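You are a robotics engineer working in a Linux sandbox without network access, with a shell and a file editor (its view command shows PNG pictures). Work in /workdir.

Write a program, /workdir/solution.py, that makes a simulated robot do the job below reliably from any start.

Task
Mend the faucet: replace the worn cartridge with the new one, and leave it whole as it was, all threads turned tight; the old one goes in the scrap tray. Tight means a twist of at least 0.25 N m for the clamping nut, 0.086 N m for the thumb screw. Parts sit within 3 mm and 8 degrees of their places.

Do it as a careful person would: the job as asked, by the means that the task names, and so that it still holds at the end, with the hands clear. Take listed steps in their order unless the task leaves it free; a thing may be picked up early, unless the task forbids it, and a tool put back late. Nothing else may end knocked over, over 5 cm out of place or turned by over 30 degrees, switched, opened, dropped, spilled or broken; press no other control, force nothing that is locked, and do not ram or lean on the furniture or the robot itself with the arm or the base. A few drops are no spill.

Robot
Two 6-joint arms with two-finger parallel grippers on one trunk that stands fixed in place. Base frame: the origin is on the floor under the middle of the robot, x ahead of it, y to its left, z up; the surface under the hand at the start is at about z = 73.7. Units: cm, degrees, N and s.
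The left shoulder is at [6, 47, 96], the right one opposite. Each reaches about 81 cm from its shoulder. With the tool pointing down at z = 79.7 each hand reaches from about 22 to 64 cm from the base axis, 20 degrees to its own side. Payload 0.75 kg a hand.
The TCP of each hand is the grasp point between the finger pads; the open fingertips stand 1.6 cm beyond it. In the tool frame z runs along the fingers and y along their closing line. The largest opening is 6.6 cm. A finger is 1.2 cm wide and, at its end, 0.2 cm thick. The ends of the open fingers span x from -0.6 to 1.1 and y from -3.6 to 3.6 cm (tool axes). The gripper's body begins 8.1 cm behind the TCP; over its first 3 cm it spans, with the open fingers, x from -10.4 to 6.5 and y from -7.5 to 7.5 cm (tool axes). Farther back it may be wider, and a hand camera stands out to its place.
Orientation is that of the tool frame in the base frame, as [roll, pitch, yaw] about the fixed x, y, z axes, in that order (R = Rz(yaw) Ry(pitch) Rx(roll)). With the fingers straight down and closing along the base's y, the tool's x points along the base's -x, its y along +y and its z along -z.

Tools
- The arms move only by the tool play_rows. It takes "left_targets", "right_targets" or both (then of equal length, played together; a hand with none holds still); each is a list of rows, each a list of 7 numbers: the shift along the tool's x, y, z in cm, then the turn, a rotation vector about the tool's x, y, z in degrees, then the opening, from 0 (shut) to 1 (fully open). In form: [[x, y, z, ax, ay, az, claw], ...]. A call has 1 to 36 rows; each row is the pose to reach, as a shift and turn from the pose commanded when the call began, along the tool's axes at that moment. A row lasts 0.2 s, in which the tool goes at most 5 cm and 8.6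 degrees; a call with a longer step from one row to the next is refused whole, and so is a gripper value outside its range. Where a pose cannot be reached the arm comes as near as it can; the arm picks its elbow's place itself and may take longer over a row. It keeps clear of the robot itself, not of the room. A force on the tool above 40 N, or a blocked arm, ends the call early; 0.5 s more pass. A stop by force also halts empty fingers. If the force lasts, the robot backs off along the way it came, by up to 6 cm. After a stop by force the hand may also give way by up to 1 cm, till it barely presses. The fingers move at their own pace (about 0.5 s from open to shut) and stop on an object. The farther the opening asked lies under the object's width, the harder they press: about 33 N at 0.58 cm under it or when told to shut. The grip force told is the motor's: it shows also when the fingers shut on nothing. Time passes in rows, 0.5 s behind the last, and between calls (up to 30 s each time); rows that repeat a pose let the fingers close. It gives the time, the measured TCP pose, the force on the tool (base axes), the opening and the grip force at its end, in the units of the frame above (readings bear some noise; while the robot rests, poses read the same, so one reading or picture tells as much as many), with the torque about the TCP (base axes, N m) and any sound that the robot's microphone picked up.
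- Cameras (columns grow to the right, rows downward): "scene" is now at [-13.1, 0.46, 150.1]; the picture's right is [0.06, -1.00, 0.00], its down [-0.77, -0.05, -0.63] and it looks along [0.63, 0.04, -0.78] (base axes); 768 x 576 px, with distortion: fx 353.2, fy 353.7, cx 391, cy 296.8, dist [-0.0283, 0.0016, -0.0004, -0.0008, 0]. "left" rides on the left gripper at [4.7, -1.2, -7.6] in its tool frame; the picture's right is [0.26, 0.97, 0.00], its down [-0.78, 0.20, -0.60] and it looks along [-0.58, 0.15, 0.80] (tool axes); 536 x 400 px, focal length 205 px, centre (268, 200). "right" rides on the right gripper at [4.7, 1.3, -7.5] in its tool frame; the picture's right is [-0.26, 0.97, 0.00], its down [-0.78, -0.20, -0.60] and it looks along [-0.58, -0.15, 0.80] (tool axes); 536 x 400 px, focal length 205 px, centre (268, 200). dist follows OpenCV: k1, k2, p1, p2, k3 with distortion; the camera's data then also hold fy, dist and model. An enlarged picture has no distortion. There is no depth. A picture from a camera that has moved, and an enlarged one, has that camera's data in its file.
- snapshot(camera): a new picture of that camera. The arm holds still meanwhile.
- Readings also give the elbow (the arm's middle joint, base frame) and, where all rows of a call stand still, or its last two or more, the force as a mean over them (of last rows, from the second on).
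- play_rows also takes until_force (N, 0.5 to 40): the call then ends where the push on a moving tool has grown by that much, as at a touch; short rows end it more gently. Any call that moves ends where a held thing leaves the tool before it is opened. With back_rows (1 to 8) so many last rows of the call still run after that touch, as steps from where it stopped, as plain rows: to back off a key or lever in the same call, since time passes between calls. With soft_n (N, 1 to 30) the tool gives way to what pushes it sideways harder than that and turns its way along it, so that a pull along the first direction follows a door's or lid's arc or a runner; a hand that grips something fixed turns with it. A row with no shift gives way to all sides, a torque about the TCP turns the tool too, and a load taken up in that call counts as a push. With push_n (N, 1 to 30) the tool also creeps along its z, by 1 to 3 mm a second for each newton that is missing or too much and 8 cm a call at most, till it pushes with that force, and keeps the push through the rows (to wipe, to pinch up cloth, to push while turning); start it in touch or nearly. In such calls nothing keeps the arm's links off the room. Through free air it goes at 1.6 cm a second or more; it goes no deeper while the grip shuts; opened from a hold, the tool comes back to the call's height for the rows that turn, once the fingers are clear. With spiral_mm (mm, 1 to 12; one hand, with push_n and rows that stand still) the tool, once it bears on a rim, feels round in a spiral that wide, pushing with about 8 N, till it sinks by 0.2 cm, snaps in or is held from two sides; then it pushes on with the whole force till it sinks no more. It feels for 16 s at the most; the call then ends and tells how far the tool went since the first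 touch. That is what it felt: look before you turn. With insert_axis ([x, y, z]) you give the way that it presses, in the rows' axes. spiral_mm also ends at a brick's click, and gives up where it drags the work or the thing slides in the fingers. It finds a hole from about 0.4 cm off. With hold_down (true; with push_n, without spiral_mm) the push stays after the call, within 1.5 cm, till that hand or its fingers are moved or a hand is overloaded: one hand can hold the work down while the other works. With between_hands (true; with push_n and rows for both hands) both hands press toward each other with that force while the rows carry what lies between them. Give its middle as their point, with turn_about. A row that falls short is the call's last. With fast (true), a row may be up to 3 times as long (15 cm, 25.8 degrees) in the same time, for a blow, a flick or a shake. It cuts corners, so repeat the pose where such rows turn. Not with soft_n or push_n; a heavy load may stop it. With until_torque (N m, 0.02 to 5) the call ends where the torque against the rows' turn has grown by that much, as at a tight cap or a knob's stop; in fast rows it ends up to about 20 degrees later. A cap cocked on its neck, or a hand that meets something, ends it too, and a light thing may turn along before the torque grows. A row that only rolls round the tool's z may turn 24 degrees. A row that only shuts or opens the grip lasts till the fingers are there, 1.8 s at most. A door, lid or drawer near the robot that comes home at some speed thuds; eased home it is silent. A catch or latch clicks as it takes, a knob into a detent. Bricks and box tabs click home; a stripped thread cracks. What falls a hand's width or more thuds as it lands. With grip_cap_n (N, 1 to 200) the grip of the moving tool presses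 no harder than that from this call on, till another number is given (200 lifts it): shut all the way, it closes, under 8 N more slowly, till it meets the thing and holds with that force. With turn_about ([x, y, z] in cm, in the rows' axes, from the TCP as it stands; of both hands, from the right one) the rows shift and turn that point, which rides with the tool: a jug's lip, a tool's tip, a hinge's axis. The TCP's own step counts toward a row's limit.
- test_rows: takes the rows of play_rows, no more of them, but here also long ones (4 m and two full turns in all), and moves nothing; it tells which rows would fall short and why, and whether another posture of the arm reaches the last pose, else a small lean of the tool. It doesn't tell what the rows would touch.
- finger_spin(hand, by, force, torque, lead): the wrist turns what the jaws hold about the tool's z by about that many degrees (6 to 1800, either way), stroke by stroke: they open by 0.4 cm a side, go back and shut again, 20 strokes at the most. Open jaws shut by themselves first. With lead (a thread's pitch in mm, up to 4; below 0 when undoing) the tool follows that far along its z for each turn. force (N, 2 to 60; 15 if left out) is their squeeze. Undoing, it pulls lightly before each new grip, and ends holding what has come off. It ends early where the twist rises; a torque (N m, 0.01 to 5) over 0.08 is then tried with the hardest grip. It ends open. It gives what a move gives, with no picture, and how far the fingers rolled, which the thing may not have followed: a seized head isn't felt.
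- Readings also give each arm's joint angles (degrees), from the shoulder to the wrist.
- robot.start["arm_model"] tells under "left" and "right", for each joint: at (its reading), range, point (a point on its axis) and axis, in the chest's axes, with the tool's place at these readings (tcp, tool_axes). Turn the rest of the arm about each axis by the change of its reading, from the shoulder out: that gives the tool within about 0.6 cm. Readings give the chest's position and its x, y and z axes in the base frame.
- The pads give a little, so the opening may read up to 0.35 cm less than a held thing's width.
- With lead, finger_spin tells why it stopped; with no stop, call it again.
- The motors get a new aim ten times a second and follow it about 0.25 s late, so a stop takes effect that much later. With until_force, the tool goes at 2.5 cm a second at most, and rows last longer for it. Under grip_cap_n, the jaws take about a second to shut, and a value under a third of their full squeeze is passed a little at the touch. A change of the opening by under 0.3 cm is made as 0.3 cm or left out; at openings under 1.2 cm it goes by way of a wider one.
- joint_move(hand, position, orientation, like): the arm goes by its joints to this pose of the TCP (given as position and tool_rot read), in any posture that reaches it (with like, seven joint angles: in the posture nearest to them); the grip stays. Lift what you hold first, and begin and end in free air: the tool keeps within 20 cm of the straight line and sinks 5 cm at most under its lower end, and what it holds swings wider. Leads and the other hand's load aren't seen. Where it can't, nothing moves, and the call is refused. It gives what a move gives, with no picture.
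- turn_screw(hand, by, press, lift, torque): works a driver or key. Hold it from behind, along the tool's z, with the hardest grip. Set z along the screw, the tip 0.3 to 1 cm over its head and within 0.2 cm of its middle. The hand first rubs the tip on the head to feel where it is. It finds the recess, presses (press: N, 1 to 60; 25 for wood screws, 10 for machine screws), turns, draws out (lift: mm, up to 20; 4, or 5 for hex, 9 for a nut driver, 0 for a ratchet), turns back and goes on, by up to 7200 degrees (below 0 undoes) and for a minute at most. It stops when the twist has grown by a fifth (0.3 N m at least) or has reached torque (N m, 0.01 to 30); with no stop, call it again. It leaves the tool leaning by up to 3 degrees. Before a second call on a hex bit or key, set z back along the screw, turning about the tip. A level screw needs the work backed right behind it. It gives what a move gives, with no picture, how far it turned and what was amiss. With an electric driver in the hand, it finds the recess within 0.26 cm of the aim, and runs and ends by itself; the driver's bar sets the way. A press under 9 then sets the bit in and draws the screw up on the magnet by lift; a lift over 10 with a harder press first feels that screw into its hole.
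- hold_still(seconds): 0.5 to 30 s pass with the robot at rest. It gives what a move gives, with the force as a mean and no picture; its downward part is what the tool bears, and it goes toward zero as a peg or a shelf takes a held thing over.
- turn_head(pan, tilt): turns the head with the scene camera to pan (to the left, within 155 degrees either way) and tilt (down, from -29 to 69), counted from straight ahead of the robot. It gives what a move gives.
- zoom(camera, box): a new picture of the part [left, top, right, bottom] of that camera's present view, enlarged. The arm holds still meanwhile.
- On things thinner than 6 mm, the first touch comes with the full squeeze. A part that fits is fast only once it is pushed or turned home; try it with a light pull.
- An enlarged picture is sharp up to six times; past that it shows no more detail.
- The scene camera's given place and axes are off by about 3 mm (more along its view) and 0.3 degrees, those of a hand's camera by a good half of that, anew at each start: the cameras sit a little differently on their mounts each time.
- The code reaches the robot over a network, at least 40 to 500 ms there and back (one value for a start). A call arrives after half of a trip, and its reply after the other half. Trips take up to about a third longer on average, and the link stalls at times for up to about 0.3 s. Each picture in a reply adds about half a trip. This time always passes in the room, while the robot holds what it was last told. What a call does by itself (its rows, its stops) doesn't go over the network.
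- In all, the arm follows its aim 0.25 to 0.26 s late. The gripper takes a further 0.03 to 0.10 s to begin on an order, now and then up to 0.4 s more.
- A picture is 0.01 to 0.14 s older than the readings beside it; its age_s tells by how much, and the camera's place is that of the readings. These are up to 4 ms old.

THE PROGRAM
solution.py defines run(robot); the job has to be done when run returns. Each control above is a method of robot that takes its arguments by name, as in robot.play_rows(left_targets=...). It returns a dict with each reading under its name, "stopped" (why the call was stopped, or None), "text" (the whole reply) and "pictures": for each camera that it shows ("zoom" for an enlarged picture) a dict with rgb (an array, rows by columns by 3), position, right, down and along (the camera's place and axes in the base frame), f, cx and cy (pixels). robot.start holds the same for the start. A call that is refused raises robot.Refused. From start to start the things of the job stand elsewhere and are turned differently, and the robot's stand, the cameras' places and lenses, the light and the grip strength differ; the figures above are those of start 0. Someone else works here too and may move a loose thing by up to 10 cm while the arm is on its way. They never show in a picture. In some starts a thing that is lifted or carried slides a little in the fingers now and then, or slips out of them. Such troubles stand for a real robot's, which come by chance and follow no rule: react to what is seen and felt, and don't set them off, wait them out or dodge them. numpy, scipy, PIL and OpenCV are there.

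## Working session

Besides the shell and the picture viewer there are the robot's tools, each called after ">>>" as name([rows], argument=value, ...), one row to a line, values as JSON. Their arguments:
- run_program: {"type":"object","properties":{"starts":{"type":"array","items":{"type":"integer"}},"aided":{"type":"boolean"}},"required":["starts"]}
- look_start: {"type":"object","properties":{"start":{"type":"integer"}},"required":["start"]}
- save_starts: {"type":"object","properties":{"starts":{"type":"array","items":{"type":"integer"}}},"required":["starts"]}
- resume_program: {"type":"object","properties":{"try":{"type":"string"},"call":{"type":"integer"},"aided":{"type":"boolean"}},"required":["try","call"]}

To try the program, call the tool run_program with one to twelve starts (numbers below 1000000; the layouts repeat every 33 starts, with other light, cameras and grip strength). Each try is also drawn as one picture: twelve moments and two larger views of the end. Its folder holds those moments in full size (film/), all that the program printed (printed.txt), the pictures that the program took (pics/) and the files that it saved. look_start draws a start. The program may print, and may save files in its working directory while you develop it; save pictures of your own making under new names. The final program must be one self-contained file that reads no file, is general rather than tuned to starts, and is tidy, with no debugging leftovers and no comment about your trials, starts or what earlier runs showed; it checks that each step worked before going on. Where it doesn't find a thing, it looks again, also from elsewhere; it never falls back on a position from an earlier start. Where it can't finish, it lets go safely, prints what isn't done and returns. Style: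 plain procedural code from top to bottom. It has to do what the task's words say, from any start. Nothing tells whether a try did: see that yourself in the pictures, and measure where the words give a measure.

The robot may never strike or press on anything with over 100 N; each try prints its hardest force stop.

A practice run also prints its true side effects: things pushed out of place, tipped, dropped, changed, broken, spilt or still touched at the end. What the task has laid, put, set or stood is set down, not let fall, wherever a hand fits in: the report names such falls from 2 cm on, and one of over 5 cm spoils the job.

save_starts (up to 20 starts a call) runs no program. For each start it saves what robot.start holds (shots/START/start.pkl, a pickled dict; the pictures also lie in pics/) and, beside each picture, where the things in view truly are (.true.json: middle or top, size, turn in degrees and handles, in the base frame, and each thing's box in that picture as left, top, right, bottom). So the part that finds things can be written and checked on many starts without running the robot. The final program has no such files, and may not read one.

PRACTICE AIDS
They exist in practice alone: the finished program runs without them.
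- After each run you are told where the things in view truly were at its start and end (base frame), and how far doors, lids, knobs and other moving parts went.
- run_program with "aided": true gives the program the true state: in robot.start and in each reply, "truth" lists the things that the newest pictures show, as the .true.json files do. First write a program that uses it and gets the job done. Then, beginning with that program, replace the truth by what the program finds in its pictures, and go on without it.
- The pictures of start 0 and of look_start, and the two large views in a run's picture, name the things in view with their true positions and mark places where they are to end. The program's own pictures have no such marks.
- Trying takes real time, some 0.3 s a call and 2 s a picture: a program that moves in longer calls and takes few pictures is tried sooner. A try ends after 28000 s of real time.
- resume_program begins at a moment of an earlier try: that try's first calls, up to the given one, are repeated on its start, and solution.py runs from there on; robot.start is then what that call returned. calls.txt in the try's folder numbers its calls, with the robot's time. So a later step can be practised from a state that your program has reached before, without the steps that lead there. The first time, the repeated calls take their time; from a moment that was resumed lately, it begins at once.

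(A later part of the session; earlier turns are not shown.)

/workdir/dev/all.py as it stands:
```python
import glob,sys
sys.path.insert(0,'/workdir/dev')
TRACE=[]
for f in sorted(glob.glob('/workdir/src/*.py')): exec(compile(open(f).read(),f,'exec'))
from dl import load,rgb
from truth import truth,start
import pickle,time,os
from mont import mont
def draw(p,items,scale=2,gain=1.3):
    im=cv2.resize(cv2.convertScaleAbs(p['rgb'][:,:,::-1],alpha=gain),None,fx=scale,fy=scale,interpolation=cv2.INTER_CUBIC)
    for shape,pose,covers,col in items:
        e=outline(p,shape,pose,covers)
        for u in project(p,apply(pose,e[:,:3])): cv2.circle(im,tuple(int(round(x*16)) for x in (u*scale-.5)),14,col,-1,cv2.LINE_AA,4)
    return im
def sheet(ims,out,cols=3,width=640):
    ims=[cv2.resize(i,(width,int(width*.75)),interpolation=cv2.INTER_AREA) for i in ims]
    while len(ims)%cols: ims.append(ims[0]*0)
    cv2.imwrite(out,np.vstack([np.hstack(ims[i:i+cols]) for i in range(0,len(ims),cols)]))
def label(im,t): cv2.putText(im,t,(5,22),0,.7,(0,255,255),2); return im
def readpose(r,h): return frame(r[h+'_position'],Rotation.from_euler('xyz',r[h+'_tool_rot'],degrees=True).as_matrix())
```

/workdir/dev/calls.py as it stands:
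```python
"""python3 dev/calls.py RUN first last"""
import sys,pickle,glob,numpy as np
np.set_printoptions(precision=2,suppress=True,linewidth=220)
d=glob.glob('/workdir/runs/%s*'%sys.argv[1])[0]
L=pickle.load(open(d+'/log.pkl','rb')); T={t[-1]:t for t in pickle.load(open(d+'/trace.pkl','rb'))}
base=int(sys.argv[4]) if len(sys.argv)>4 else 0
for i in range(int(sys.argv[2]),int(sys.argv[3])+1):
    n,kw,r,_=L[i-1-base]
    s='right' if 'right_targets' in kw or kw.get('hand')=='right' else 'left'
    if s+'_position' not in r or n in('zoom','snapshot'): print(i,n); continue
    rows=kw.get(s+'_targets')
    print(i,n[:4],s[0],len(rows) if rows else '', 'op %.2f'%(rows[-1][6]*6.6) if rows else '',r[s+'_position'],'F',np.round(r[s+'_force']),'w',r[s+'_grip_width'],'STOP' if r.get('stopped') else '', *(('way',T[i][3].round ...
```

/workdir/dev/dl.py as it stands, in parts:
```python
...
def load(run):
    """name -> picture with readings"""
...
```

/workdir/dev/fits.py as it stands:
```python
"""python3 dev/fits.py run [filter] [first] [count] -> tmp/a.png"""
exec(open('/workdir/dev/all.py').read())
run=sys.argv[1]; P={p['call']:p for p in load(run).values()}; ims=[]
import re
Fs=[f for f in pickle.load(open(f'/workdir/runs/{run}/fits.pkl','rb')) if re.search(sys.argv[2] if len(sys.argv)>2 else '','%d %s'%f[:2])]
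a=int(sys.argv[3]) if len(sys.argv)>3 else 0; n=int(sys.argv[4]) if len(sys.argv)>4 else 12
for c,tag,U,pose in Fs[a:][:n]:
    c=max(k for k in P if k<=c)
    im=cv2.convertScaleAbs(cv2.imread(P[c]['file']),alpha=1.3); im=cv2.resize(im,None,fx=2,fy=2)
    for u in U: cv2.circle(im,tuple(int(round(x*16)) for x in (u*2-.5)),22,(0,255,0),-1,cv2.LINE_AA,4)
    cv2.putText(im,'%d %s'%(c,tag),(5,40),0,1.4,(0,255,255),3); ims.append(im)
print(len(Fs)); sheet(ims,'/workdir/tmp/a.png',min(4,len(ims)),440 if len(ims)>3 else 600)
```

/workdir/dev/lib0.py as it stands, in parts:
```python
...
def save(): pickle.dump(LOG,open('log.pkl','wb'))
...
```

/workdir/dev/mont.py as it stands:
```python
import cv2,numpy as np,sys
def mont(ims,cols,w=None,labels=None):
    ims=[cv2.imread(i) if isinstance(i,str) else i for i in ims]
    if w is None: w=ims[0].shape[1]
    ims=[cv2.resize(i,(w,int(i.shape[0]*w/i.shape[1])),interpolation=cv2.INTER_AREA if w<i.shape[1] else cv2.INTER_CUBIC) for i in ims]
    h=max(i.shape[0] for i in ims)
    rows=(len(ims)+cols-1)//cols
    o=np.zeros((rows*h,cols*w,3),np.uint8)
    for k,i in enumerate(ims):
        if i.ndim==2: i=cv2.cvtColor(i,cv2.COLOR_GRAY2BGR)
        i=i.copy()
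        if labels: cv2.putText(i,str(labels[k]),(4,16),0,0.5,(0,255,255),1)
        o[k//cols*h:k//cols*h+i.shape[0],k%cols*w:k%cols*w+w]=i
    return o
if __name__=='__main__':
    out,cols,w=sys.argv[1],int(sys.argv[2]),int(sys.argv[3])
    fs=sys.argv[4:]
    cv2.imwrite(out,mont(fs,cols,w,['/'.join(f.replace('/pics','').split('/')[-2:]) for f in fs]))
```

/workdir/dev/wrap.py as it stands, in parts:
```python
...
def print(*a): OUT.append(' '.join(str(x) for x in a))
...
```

```bash
cd /workdir && n=$(grep -n "pulled" runs/048_start28/dev.txt | sed -n 1p | cut -d: -f1); sed -n "$((n-1)),$((n+75))p" runs/048_start28/dev.txt | grep -v "MISHAP\|checkpoint" | cut -c1-150
```

```text
[86] grasp screw t 130.2 [38.05 29.33 96.64] z [-29.31  19.96] yaw -34.1 F [5.53, -3.2, 5.41] T [0.0, 0.17, 0.03] w 1.64 29.4
[87] pulled 1 0.77 t 131.6 [38.06 29.3  97.41] z [-29.55  20.04] yaw -34.1 F [3.1, -0.8, -4.7] T [-0.02, 0.05, 0.03] w 1.64 29.1
     true thumb screw [37.1, 29.3, 95.2] 97.0 0 [93.9, 96.4]
   hold screw 0.73 [-0.87  0.02  2.17] change [-0.01  0.02  0.01] [-1.04 -0.18 -0.82]
     true thumb screw [37.1, 29.3, 96.9] 97.0 0 [95.7, 98.2]
   hold screw 0.65 [-0.86  0.05  2.15] change [ 0.01  0.03 -0.03] [-0.9  -0.09 -0.72]
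   loose block 0.90 [20.44 47.96 74.65] change [-0.25 -0.43  0.48] [-1.47  1.28  0.42]
   loose block 0.92 [20.49 47.99 74.64] change [ 0.   -0.03 -0.  ] [-0.02 -0.   -0.33]
      down 0 0 [ 0.01 -0.06  1.28] [-2.0, -1.1, 4.3] [20.3, 47.7, 78.0]
      down 0 0 [0.13 0.04 0.92] [-2.6, -0.3, 3.3] [20.4, 47.8, 77.6]
      down 0 0 [0.1  0.03 0.6 ] [3.0, 0.8, 3.9] [20.4, 47.8, 77.3]
      down 0 0 [0.46 0.06 0.27] [-5.6, 0.2, 4.6] [20.7, 47.8, 77.0]
      down 0 0 [0.3  0.02 0.03] [7.1, 1.9, 8.4] [20.6, 47.8, 76.7]
   insert screw 0 0.03
     true thumb screw [20.6, 47.8, 76.7] 138.0 2 [75.4, 78.0]
     true thumb screw [20.6, 47.8, 76.7] 138.0 0 [75.4, 77.9]
     true drilled block [20.7, 47.8, 75.5] -84.0 0 [74.4, 76.6]
   loose screw 0.64 [20.81 47.97 77.28] change [ 0.32 -0.02  0.44] [ 0.08  0.19 -0.06]
   loose screw 0.58 [20.84 47.97 77.21] change [ 0.02  0.   -0.06] [-0.17  0.83 -0.05]
[114] grasp screw t 167.0 [21.65 48.07 79.55] z [-34.8   -3.44] yaw 5.6 F [-1.85, -0.5, 3.25] T [-0.01, 0.33, -0.05] w 0.0 22.8
Trying again: the fingers didn't get hold of the screw
   loose screw 0.66 [20.83 47.81 77.34] change [-0.03 -0.17  0.12] [-0.23  0.65  0.04]
   loose screw 0.58 [20.84 47.83 77.2 ] change [-0.01  0.01 -0.14] [-0.06  0.58 -0.02]
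[124] grasp screw t 179.2 [21.39 47.9  79.49] z [-35.21  -3.46] yaw 5.3 F [-2.7, -0.42, 3.45] T [0.05, 0.36, -0.1] w 0.0 23.1
Trying again: the fingers didn't get hold of the screw
   loose screw 0.57 [22.36 47.84 77.19] change [ 1.51  0.   -0.01] [ 0.81 -4.   -0.3 ]
   loose screw 0.52 [22.34 47.8  77.21] change [ 0.08 -0.01  0.03] [ 0.44 -0.16 -0.05]
[134] grasp screw t 191.4 [22.94 47.81 79.55] z [-35.19  -3.6 ] yaw 6.0 F [-4.76, -0.32, 4.72] T [-0.02, 0.32, -0.02] w 0.0 22.7
Trying again: the fingers didn't get hold of the screw
   loose screw 0.59 [22.3  48.16 77.4 ] change [-0.04  0.37  0.19] [ 1.75  0.2  -0.1 ]
   loose screw 0.56 [22.29 48.18 77.26] change [-0.02  0.06 -0.14] [ 0.62  0.42 -0.03]
[144] grasp screw t 203.7 [22.97 48.24 79.44] z [-35.19  -3.54] yaw 5.4 F [-6.47, -0.38, 4.82] T [0.04, 0.08, -0.1] w 1.66 28.8
   hold screw 0.54 [-0.61 -0.12  1.85] change [ 0.21 -0.12 -0.28] [0.05 6.01 0.09]
     true thumb screw [22.0, 47.9, 79.7] 147.0 0 [78.4, 81.0]
   hold screw 0.51 [-0.26 -0.11  2.05] change [0.35 0.02 0.2 ] [ 0.3  15.   -0.06]
      down 0 0 [-0.03 -0.01  1.25] [0.6, -1.4, 7.4] [38.0, 28.9, 95.0]
      down 0 0 [ 0.   -0.02  0.9 ] [3.3, -2.5, 10.7] [38.1, 28.8, 94.9]
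      down 0 0 [-0.02  0.07  0.76] [3.5, -1.0, 17.2] [38.1, 28.8, 94.9]
      down 10 0 [ 0.02 -0.09  0.43] [-4.7, 3.5, 2.2] [38.3, 28.6, 95.0]
      down 0 0 [-0.03 -0.04  0.23] [6.0, -3.5, 16.2] [38.2, 28.6, 94.9]
      down 0 0 [-0.02 -0.05  0.23] [1.0, -0.8, 19.4] [38.2, 28.6, 94.9]
      down 10 0 [ 0.05 -0.11  0.18] [-8.2, 2.8, 3.7] [38.3, 28.6, 95.0]
   insert screw 0 0.18
     true thumb screw [38.3, 28.6, 95.0] 55.0 90 [93.7, 96.2]
     true thumb screw [38.3, 28.6, 95.0] 54.0 90 [93.8, 96.3]
   seat screw 0.29 [-0.03  0.05  0.7 ] [-3.5   2.59 -0.01] [0.11 0.09 0.13 0.24 0.24 0.24 0.17 0.15 0.17 0.19 0.14 0.14 0.14 0.08 0.09 0.09]
     true thumb screw [38.3, 28.6, 95.0] 54.0 90 [93.8, 96.3]
Trying again: the screw isn't on the faucet
   seat screw 0.29 [-0.03  0.05  0.69] [-3.49  2.75  0.01] [0.1  0.1  0.14 0.24 0.23 0.23 0.19 0.15 0.17 0.19 0.13 0.14 0.09 0.09 0.08 0.09]
     true thumb screw [38.3, 28.6, 95.0] 54.0 90 [93.8, 96.3]
   spots [(0.48, array([24.5 , 47.  , 74.52])), (0.05, array([40.5 , 39.5 , 80.65])), (0.05, array([41.  , 39.5 , 80.65])), (0.07, array([50.  , 13.  
   match block 0.64 [22.26 48.42 74.29]
located block [22.26 48.42 74.29] tilt 0.44052754415862055
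     true drilled block [22.0, 47.9, 75.5] -78.0 0 [74.4, 76.6]
   spots [(0.51, array([ 25.  , -23.  ,  74.52])), (0.4, array([ 35.  , -22.  ,  74.52])), (0.37, array([ 45.5 , -20.5 ,  74.52])), (0.37, array([ 42.
   match screw 0.41 [ 24.64 -23.16  74.87]
   match screw 0.28 [ 32.12 -23.65  74.61]
   match screw 0.20 [ 44.72 -20.79  74.38]
   match screw 0.24 [ 40.31 -21.4   73.86]
   match screw 0.45 [74.85 55.42 75.54]
   match screw 0.25 [48.38 14.58 75.64]
   match screw 0.18 [ 53.71 -19.53  75.23]
   match screw 0.32 [76.28  0.75 73.23]
   match screw 0.34 [ 38.34  31.31 100.85]
   match screw 0.14 [21.48 48.28 76.02]
   spots [(0.15, array([49.5 , 12.  , 74.52])), (0.31, array([75.  , 55.  , 74.52])), (0.08, array([47.  ,  5.  , 74.52])), (0.25, array([ 24.5 , -23.
   match screw 0.25 [48.13 13.72 75.85]
   match screw 0.43 [76.22 52.91 75.32]
```

```bash
cd /workdir && python3 - <<'EOF'
import pickle,re,glob,collections
L=pickle.load(open('runs/048_start37/log.pkl','rb'))
C=collections.Counter()
for d in glob.glob('runs/04[678]*'):
  for i,l in enumerate(pickle.load(open(d+'/log.pkl','rb'))):
    for ln in l[2].get('text','').split('\n'):
        k=re.sub(r'[-\d.]+','#',ln)[:230]
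        if not re.match(r'(left|right|t:|chest|head pan|picture|truth)',k): C[k[:170]]+=1
for k,v in C.most_common(25): print(v,k)
print({k for l in L for k in l[2]})
EOF
python3 dev/fits.py 048_start37 "block 0.5" 0 2
```

```text
1779 # times; it has an f, cx and cy of its own
567 taken
12 heard: pop
11 heard: snap
2 stops so far: #, the hardest at # N
2 stopped in row # (left hand): the held thing left the tool; the commanded pose is now the measured one
1 heard: thud
1 stopped in row # (left hand): the force on the tool passed its limit at # N (the readings are from after the stop); the commanded pose is now the measured one
1 stopped in row # (right hand): the held thing left the tool; the commanded pose is now the measured one
{'5.76 times; it has an f, cx and cy of its own', 'left_grip_width', 'right_grip_width', '5.97 times; it has an f, cx and cy of its own', '5.91 times; it has an f, cx and cy of its own', '5.95 times; it has an f, cx and cy of its own', '3.81 times; it has an f, cx and cy of its own', 'left_elbow', 'right_joint angles', '3.73 times; it has an f, cx and cy of its own', '1.54 times; it has an f, cx and cy of its own', 'stopped', '3.45 times; it has an f, cx and cy of its own', 'left_mean force', '5.99 times; it has an f, cx and cy of its own', 'chest position', "left joints allow a turn about the tool's z of", '5.58 times; it has an f, cx and cy of its own', 'right_torque', '3.25 times; it has an f, cx and cy of its own', 'left hand out of reach, approached as far as the arm can', 'chest axes', 'right_position', 'right_elbow', '3.85 times; it has an f, cx and cy of its own', 'left_position', 'truth', 't', 'text', 'left_force', '5.94 times; it has an f, cx and cy of its own', 'right_tool_rot', '3.39 times; it has an f, cx and cy of its own', 'left_torque',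 'right_force', 'left_joint angles', 'right_grasp_force', 'right_mean force', 'left_grasp_force', '3.54 times; it has an f, cx and cy of its own', 'left_tool_rot', 'head pan, tilt', 'taken', '3.83 times; it has an f, cx and cy of its own', '5.79 times; it has an f, cx and cy of its own', '6.02 times; it has an f, cx and cy of its own', '5.98 times; it has an f, cx and cy of its own', '5.71 times; it has an f, cx and cy of its own', '3.35 times; it has an f, cx and cy of its own', '5.96 times; it has an f, cx and cy of its own'}
1
```

View /workdir/tmp/a.png

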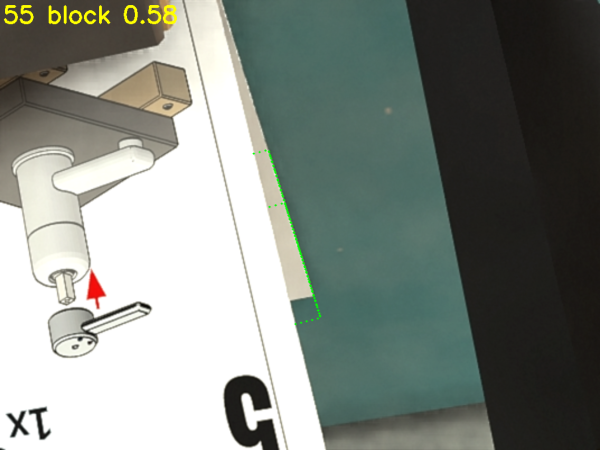

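```bash
cd /workdir && python3 - <<'EOF'
import pickle,re,glob,collections
C=collections.Counter(); ex={}
for d in sorted(glob.glob('runs/0[2-4]*')):
  try: L=pickle.load(open(d+'/log.pkl','rb'))
  except Exception: continue
  for i,l in enumerate(L):
    for ln in l[2].get('text','').split('\n'):
        k=re.sub(r'[-\d.]+','#',ln)
        if re.match(r'(left|right) ',k) and 'joints allow' not in k:
            k=re.sub('left|right','S',k); C[k]+=1; ex.setdefault(k,[]).append((d[5:],i+1,ln))
for k,v in C.most_common(8): print(v,ex[k][-1],sorted({e[0] for e in ex[k]}))
EOF
python3 dev/calls.py 048_start37 36 60 | grep -v "zoom" | cut -c1-200
```

```text
179 ('046_start42', 587, 'left hand out of reach, approached as far as the arm can: row 1 (row 1: joint 5 at its end (1 is at the shoulder); short by 4.8 cm and 21.0 degrees)') ['033_start17', '033_start22', '040_start27', '046_start42']
3 ('048_start37', 39, "left hand out of reach, approached as far as the arm can: row 18 (row 18: the arm would meet the robot's body; short by 1.1 cm and 2.0 degrees)") ['047_start26', '048_start37']
36 snapshot
37 play l 15 op 6.60 [34.25, 32.06, 98.64] F [ 2. -2.  1.] w 6.6  way [ 1.  -0.9  1.  -1.   0.9  1. ] miss [-0.18  0.53 -0.08  0.01 -0.24 -0.14] ord [ 0.19 -1.6  -0.03 -0.07  0.12  0.2 ]
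38 snapshot
39 play l 20 op 6.60 [14.02, 47.38, 94.13] F [ 4. -1.  3.] w 6.6  way [ 1.  1.  1.  1. -1. -1.] miss [ 1.18  1.21  2.88 -0.15 -2.26 -1.16] ord [ 0.08 -0.12 -0.08  0.15 -0.23 -0.25]
40 snapshot
47 play l 9 op 6.60 [21.02, 40.79, 93.94] F [0. 0. 2.] w 6.6  way [-1.  1.  1. -1. -1.  1.] miss [ 1.64  1.39  2.28 -0.58 -2.86 -0.28] ord [-0.08  0.61 -0.08 -0.07 -0.23  0.2 ]
48 snapshot
57 play l 2 op 6.60 [21.02, 40.79, 93.93] F [0. 2. 2.] w 6.6 
58 play l 12 op 6.60 [34.06, 31.01, 98.47] F [ 2. -1.  4.] w 6.6  way [-1.   1.   0.9 -1.  -1.   1. ] miss [ 2.03  0.48  2.1  -0.67 -2.16 -0.23] ord [-0.08  0.8  -0.11 -0.41 -0.23  0.2 ]
59 snapshot
60 play l 2 op 4.44 [34.0, 31.01, 98.37] F [ 1. -0.  1.] w 4.39 
```

```bash
cd /workdir && for s in 42 4 48; do grep "hold screw" runs/048_start$s/dev.txt | head -7 | cut -c1-100; echo; done; python3 dev/fits.py 048_start26 "hold" 0 6; cp tmp/a.png tmp/b.png;  python3 dev/fits.py 048_start42 "hold|loose" 1 6; python3 -c "
from PIL import Image
a,b=Image.open('tmp/a.png'),Image.open('tmp/b.png'); W=Image.new('RGB',(a.width,a.height+b.height)); W.paste(a,(0,0)); W.paste(b,(0,a.height)); W=W.resize((1350,int(W.height*1350/W.width))); W.save('tmp/a.png')"
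```

```text
   hold screw 0.58 [-0.08  0.03  2.12] change [ 0.01 -0.    0.12] [-0.7  -0.77  0.05]
   hold screw 0.63 [-0.09  0.04  2.12] change [-0.01  0.01  0.  ] [-0.36 -0.44 -0.  ]
   hold screw 0.60 [-0.12  0.05  2.04] change [-0.1   0.06  0.11] [-1.28 -1.03 -0.01]
   hold screw 0.60 [-0.08  0.05  2.02] change [ 0.04  0.01 -0.02] [-0.27  0.99  0.1 ]
   hold screw 0.58 [ 0.24 -0.04  1.94] change [ 0.2  -0.03 -0.15] [ 0.1   3.67 -0.08]
   hold screw 0.64 [-0.01  0.06  2.23] change [-0.25  0.1   0.29] [-1.59 -4.6   0.05]
   hold screw 0.66 [-0.02  0.02  1.98] change [-0.08 -0.01  0.07] [-0.3  -1.65  0.08]

   hold screw 0.77 [0.38 0.04 2.5 ] change [-0.23  0.04  0.25] [-0.17 -1.56  0.16]
   hold screw 0.71 [0.37 0.05 2.51] change [-0.    0.    0.01] [-0.05  0.06  0.02]
   hold screw 0.66 [0.6  0.04 2.46] change [-0.07  0.04  0.28] [-0.06 -0.98 -0.07]
   hold screw 0.72 [0.6  0.04 2.48] change [-0.01  0.    0.02] [ 0.12  0.03 -0.08]
   hold screw 0.72 [0.53 0.02 2.51] change [-0.19  0.03  0.35] [-0.09 -1.54  0.21]
   hold screw 0.64 [0.54 0.02 2.5 ] change [ 0.01 -0.   -0.01] [ 0.1   0.12 -0.07]
   hold screw 0.69 [0.59 0.03 2.5 ] change [-0.18  0.03  0.27] [-0.19 -1.15  0.05]

   hold screw 0.79 [0.51 0.07 2.18] change [-0.09 -0.01  0.17] [-0.13 -1.42  0.27]
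   hold screw 0.62 [0.51 0.07 2.17] change [ 0.01 -0.   -0.01] [ 0.05  0.09 -0.04]
   hold screw 0.61 [0.53 0.03 2.47] change [-0.18  0.09  0.32] [ 0.29 -1.66 -0.56]
   hold screw 0.55 [0.53 0.03 2.47] change [-0.    0.01 -0.01] [-0.24 -0.25  0.02]
   hold screw 0.69 [0.68 0.04 2.35] change [-0.13  0.    0.14] [ 0.38 -0.49 -0.28]
   hold screw 0.62 [0.68 0.04 2.35] change [ 0.01 -0.   -0.01] [ 0.02  0.22 -0.01]
   hold screw 0.59 [0.53 0.05 2.53] change [-0.21  0.01  0.32] [ 0.05 -1.35  0.13]

9
32
```

View /workdir/tmp/a.png

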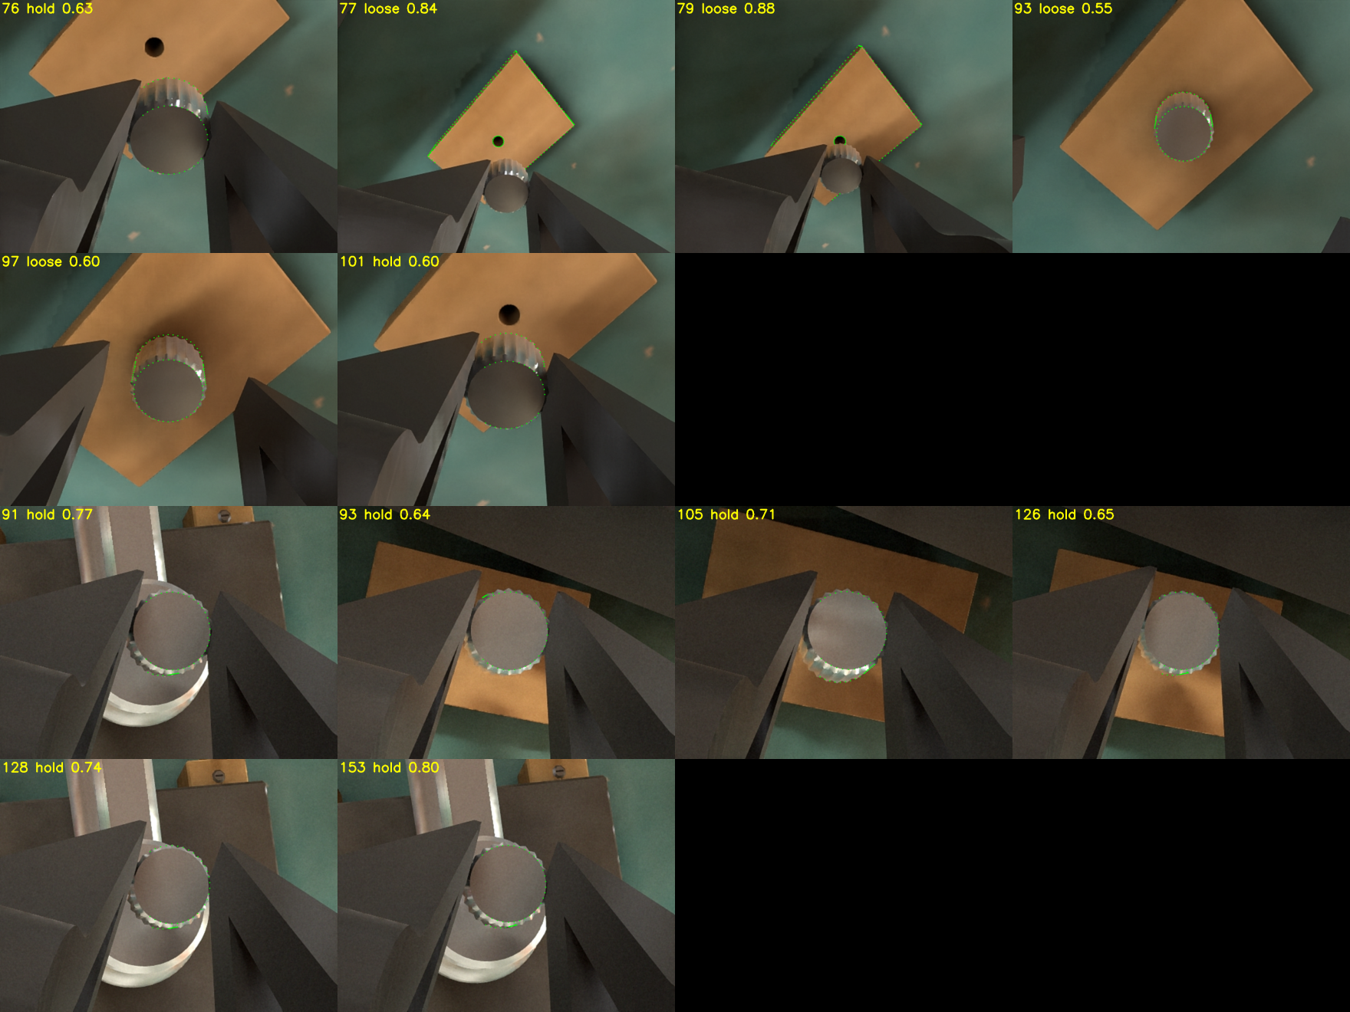

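```bash
cd /workdir && python3 - <<'EOF'
import re,glob,numpy as np
n=0
for f in sorted(glob.glob('runs/03[1-8]*/dev.txt')+glob.glob('runs/046*/dev.txt')):
    k=0
    for ln in open(f):
        if 'grasp' in ln: k=0; down=False
        if ' down ' in ln: down=True
        m=re.match(r'\s+hold (.*) (\d\.\d\d) \[(.*)\] change \[(.*)\] \[(.*)\]',ln)
        if m and not down:
            k+=1; n+=1
            c,r=(np.array(m.group(i).split(),float) for i in (4,5))
            if m.group(1)!='screw' and float(m.group(2))>.45 and (np.linalg.norm(c)>(0.15 if k>1 else .3) or abs(r[1])>4): print(f[5:16],m.group(1)[:4],k,m.group(2),c,r)
print(n)
EOF
```

```text
031_start2/ worn 2 0.58 [ 0.01  0.01 -0.17] [-0.1   0.22  0.41]
031_start25 worn 1 0.52 [ 0.82 -0.03 -0.78] [-0.26 11.25 -0.42]
031_start7/ worn 2 0.60 [0.15 0.05 0.35] [-0.39 -1.99  0.87]
032_start11 worn 1 0.58 [ 0.56 -0.06 -0.77] [-0.11  8.73 -0.25]
032_start12 worn 2 0.55 [-0.15 -0.01  0.06] [-0.09 -3.01  0.07]
032_start13 worn 1 0.56 [ 0.44  0.01 -0.26] [0.65 4.31 1.22]
032_start14 nut 2 0.76 [0.04 0.   0.42] [ 0.14  2.54 -0.01]
032_start14 worn 1 0.62 [ 0.67 -0.01  0.2 ] [0.58 3.88 1.2 ]
032_start25 worn 2 0.55 [ 0.06 -0.07  0.17] [ 0.59 -0.72 -0.46]
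032_start6/ dome 2 0.74 [ 0.05 -0.    0.37] [-0.11  2.11 -0.26]
032_start6/ worn 1 0.55 [ 0.33  0.   -0.31] [-0.42  3.11 -0.21]
032_start6/ nut 2 0.68 [-0.08  0.01  0.48] [-0.09 -4.15  0.02]
032_start7/ nut 2 0.68 [ 0.08 -0.    0.44] [0.09 4.17 0.16]
032_start7/ worn 2 0.54 [-0.01 -0.04 -0.25] [-0.22 -0.32 -0.42]
032_start8/ worn 1 0.57 [ 0.37  0.05 -0.31] [0.08 4.51 0.1 ]
032_start9/ worn 1 0.61 [ 0.69  0.13 -0.68] [-0.23  9.46  1.14]
033_start15 worn 1 0.57 [ 0.69  0.15 -0.6 ] [0.17 8.25 1.48]
033_start17 worn 1 0.60 [ 0.47  0.02 -0.58] [0.25 6.99 0.93]
033_start17 dome 2 0.78 [ 0.07 -0.02 -0.37] [0.45 2.2  0.06]
033_start17 leve 2 0.55 [-0.04  0.1   0.36] [-2.26 -0.88 -2.42]
033_start17 leve 3 0.59 [0.13 0.91 0.01] [-2.66 -3.64 -1.28]
033_start18 worn 1 0.61 [ 0.35  0.09 -0.27] [-0.18  3.91  0.66]
033_start21 worn 1 0.53 [ 0.82 -0.03 -0.76] [ 0.21 10.37 -0.74]
033_start21 worn 2 0.51 [-0.23  0.08  0.35] [-0.36 -4.5   0.89]
033_start21 new  1 0.59 [ 0.03  0.01 -0.01] [-0.16  5.3   1.64]
033_start22 new  2 0.61 [ 0.13 -0.01  0.16] [0.42 0.52 0.76]
033_start22 nut 2 0.71 [ 0.03 -0.01  0.23] [ 0.15  2.06 -0.1 ]
037_start22 leve 1 0.86 [-0.11  0.35 -0.04] [-0.42  1.22  1.8 ]
037_start24 leve 2 0.69 [-0.08 -0.01  0.16] [ 0.84 -4.34  0.23]
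037_start24 leve 2 0.74 [-0.07  0.01  0.13] [-0.05 -4.1   0.06]
037_start27 leve 1 0.69 [-0.18  0.02  0.13] [-0.43 -5.32  0.48]
037_start29 leve 2 0.70 [-0.65  0.23  0.49] [ -2.31 -10.81  -0.44]
037_start31 leve 2 0.66 [-0.1   0.01  0.1 ] [-0.07 -4.12  0.28]
037_start31 leve 2 0.68 [-0.13 -0.01  0.13] [ 0.48 -4.98  0.4 ]
038_start24 leve 1 0.71 [0.12 0.03 0.71] [-0.89 -0.88  0.26]
038_start24 worn 1 0.62 [-0.29  0.03  0.22] [ 0.23 -1.71  1.43]
038_start24 worn 2 0.59 [ 0.07  0.07 -0.12] [-0.57  0.11 -2.03]
038_start26 worn 2 0.58 [-0.29  0.06 -0.15] [-1.03 -4.2   0.53]
038_start29 worn 1 0.59 [-0.27  0.13  0.21] [-0.79 -1.9  -0.48]
038_start30 worn 1 0.51 [ 0.38  0.1  -0.15] [-0.51  2.33  0.63]
038_start4/ worn 1 0.57 [-0.32 -0.04  0.07] [ 0.65 -4.23  0.42]
038_start48 dome 1 0.86 [ 0.23 -0.09  0.38] [0.47 0.84 0.32]
038_start48 worn 1 0.60 [ 0.28  0.08 -0.21] [-0.3   3.79 -0.14]
046_start33 worn 1 0.59 [ 0.36 -0.02 -0.18] [0.24 2.96 0.6 ]
046_start37 leve 1 0.50 [ 0.75 -0.33  1.25] [4.44 9.84 0.19]
046_start37 leve 2 0.70 [-0.73  0.36  0.34] [ -5.84 -12.54  -0.1 ]
046_start38 worn 2 0.59 [-0.05  0.02 -0.16] [-0.47 -1.74 -0.25]
046_start39 worn 1 0.56 [ 0.92  0.   -0.74] [ 0.58 11.3   0.23]
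046_start39 worn 2 0.56 [-0.04 -0.01  0.3 ] [ 0.52 -2.69  0.54]
046_start4/ leve 1 0.58 [-0.04  0.08  0.06] [-1.95 -6.49 -1.16]
046_start40 worn 1 0.58 [ 0.73  0.03 -0.47] [0.43 8.24 0.12]
046_start40 leve 2 0.47 [-0.04  0.23  0.3 ] [-3.46  7.02 -2.34]
046_start41 worn 1 0.59 [ 0.61 -0.04 -0.62] [0.56 8.27 0.45]
046_start41 worn 2 0.57 [0.34 0.   0.3 ] [-0.06 -0.3   0.09]
046_start58 worn 2 0.50 [-0.02  0.01 -0.25] [ 0.56 -2.09 -0.02]
1092
```

```bash
cd /workdir && cat dev/fits.py dev/dl.py | head -40
```

```text
"""python3 dev/fits.py run [filter] [first] [count] -> tmp/a.png"""
exec(open('/workdir/dev/all.py').read())
run=sys.argv[1]; P={p['call']:p for p in load(run).values()}; ims=[]
import re
Fs=[f for f in pickle.load(open(f'/workdir/runs/{run}/fits.pkl','rb')) if re.search(sys.argv[2] if len(sys.argv)>2 else '','%d %s'%f[:2])]
a=int(sys.argv[3]) if len(sys.argv)>3 else 0; n=int(sys.argv[4]) if len(sys.argv)>4 else 12
for c,tag,U,pose in Fs[a:][:n]:
    c=max(k for k in P if k<=c)
    im=cv2.convertScaleAbs(cv2.imread(P[c]['file']),alpha=1.3); im=cv2.resize(im,None,fx=2,fy=2)
    for u in U: cv2.circle(im,tuple(int(round(x*16)) for x in (u*2-.5)),22,(0,255,0),-1,cv2.LINE_AA,4)
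    cv2.putText(im,'%d %s'%(c,tag),(5,40),0,1.4,(0,255,255),3); ims.append(im)
print(len(Fs)); sheet(ims,'/workdir/tmp/a.png',min(4,len(ims)),440 if len(ims)>3 else 600)
import glob,pickle,json,os,sys,cv2,numpy as np
sys.path.insert(0,'/workdir/dev')
from mont import mont
np.set_printoptions(precision=2,suppress=True,linewidth=200)
def load(run):
    """name -> picture with readings"""
    run=run if run.startswith('/') else '/workdir/runs/'+run
    L=pickle.load(open(run+'/log.pkl','rb')); out=[];last=None;truth={}
    for i,(name,kw,r,pics) in enumerate(L):
        if 'left_position' in r: last=r
        for t in r.get('truth',[]) or []: truth[t['name']]=t
        for c,p in pics.items(): out.append(dict(p,cam=kw.get('camera'),read=last,truth=dict(truth),call=i+1))
    files=[f for f in sorted(glob.glob(run+'/pics/*.png'),key=lambda f:int(os.path.basename(f).split('_')[0]))][-len(out):]
    res={}
    for f,p in zip(files,out):
        p['file']=f; res[int(os.path.basename(f).split('_')[0])]=p
    return res
def rgb(p):
    if 'rgb' not in p: p['rgb']=cv2.imread(p['file'])[:,:,::-1].copy()
    return p
```

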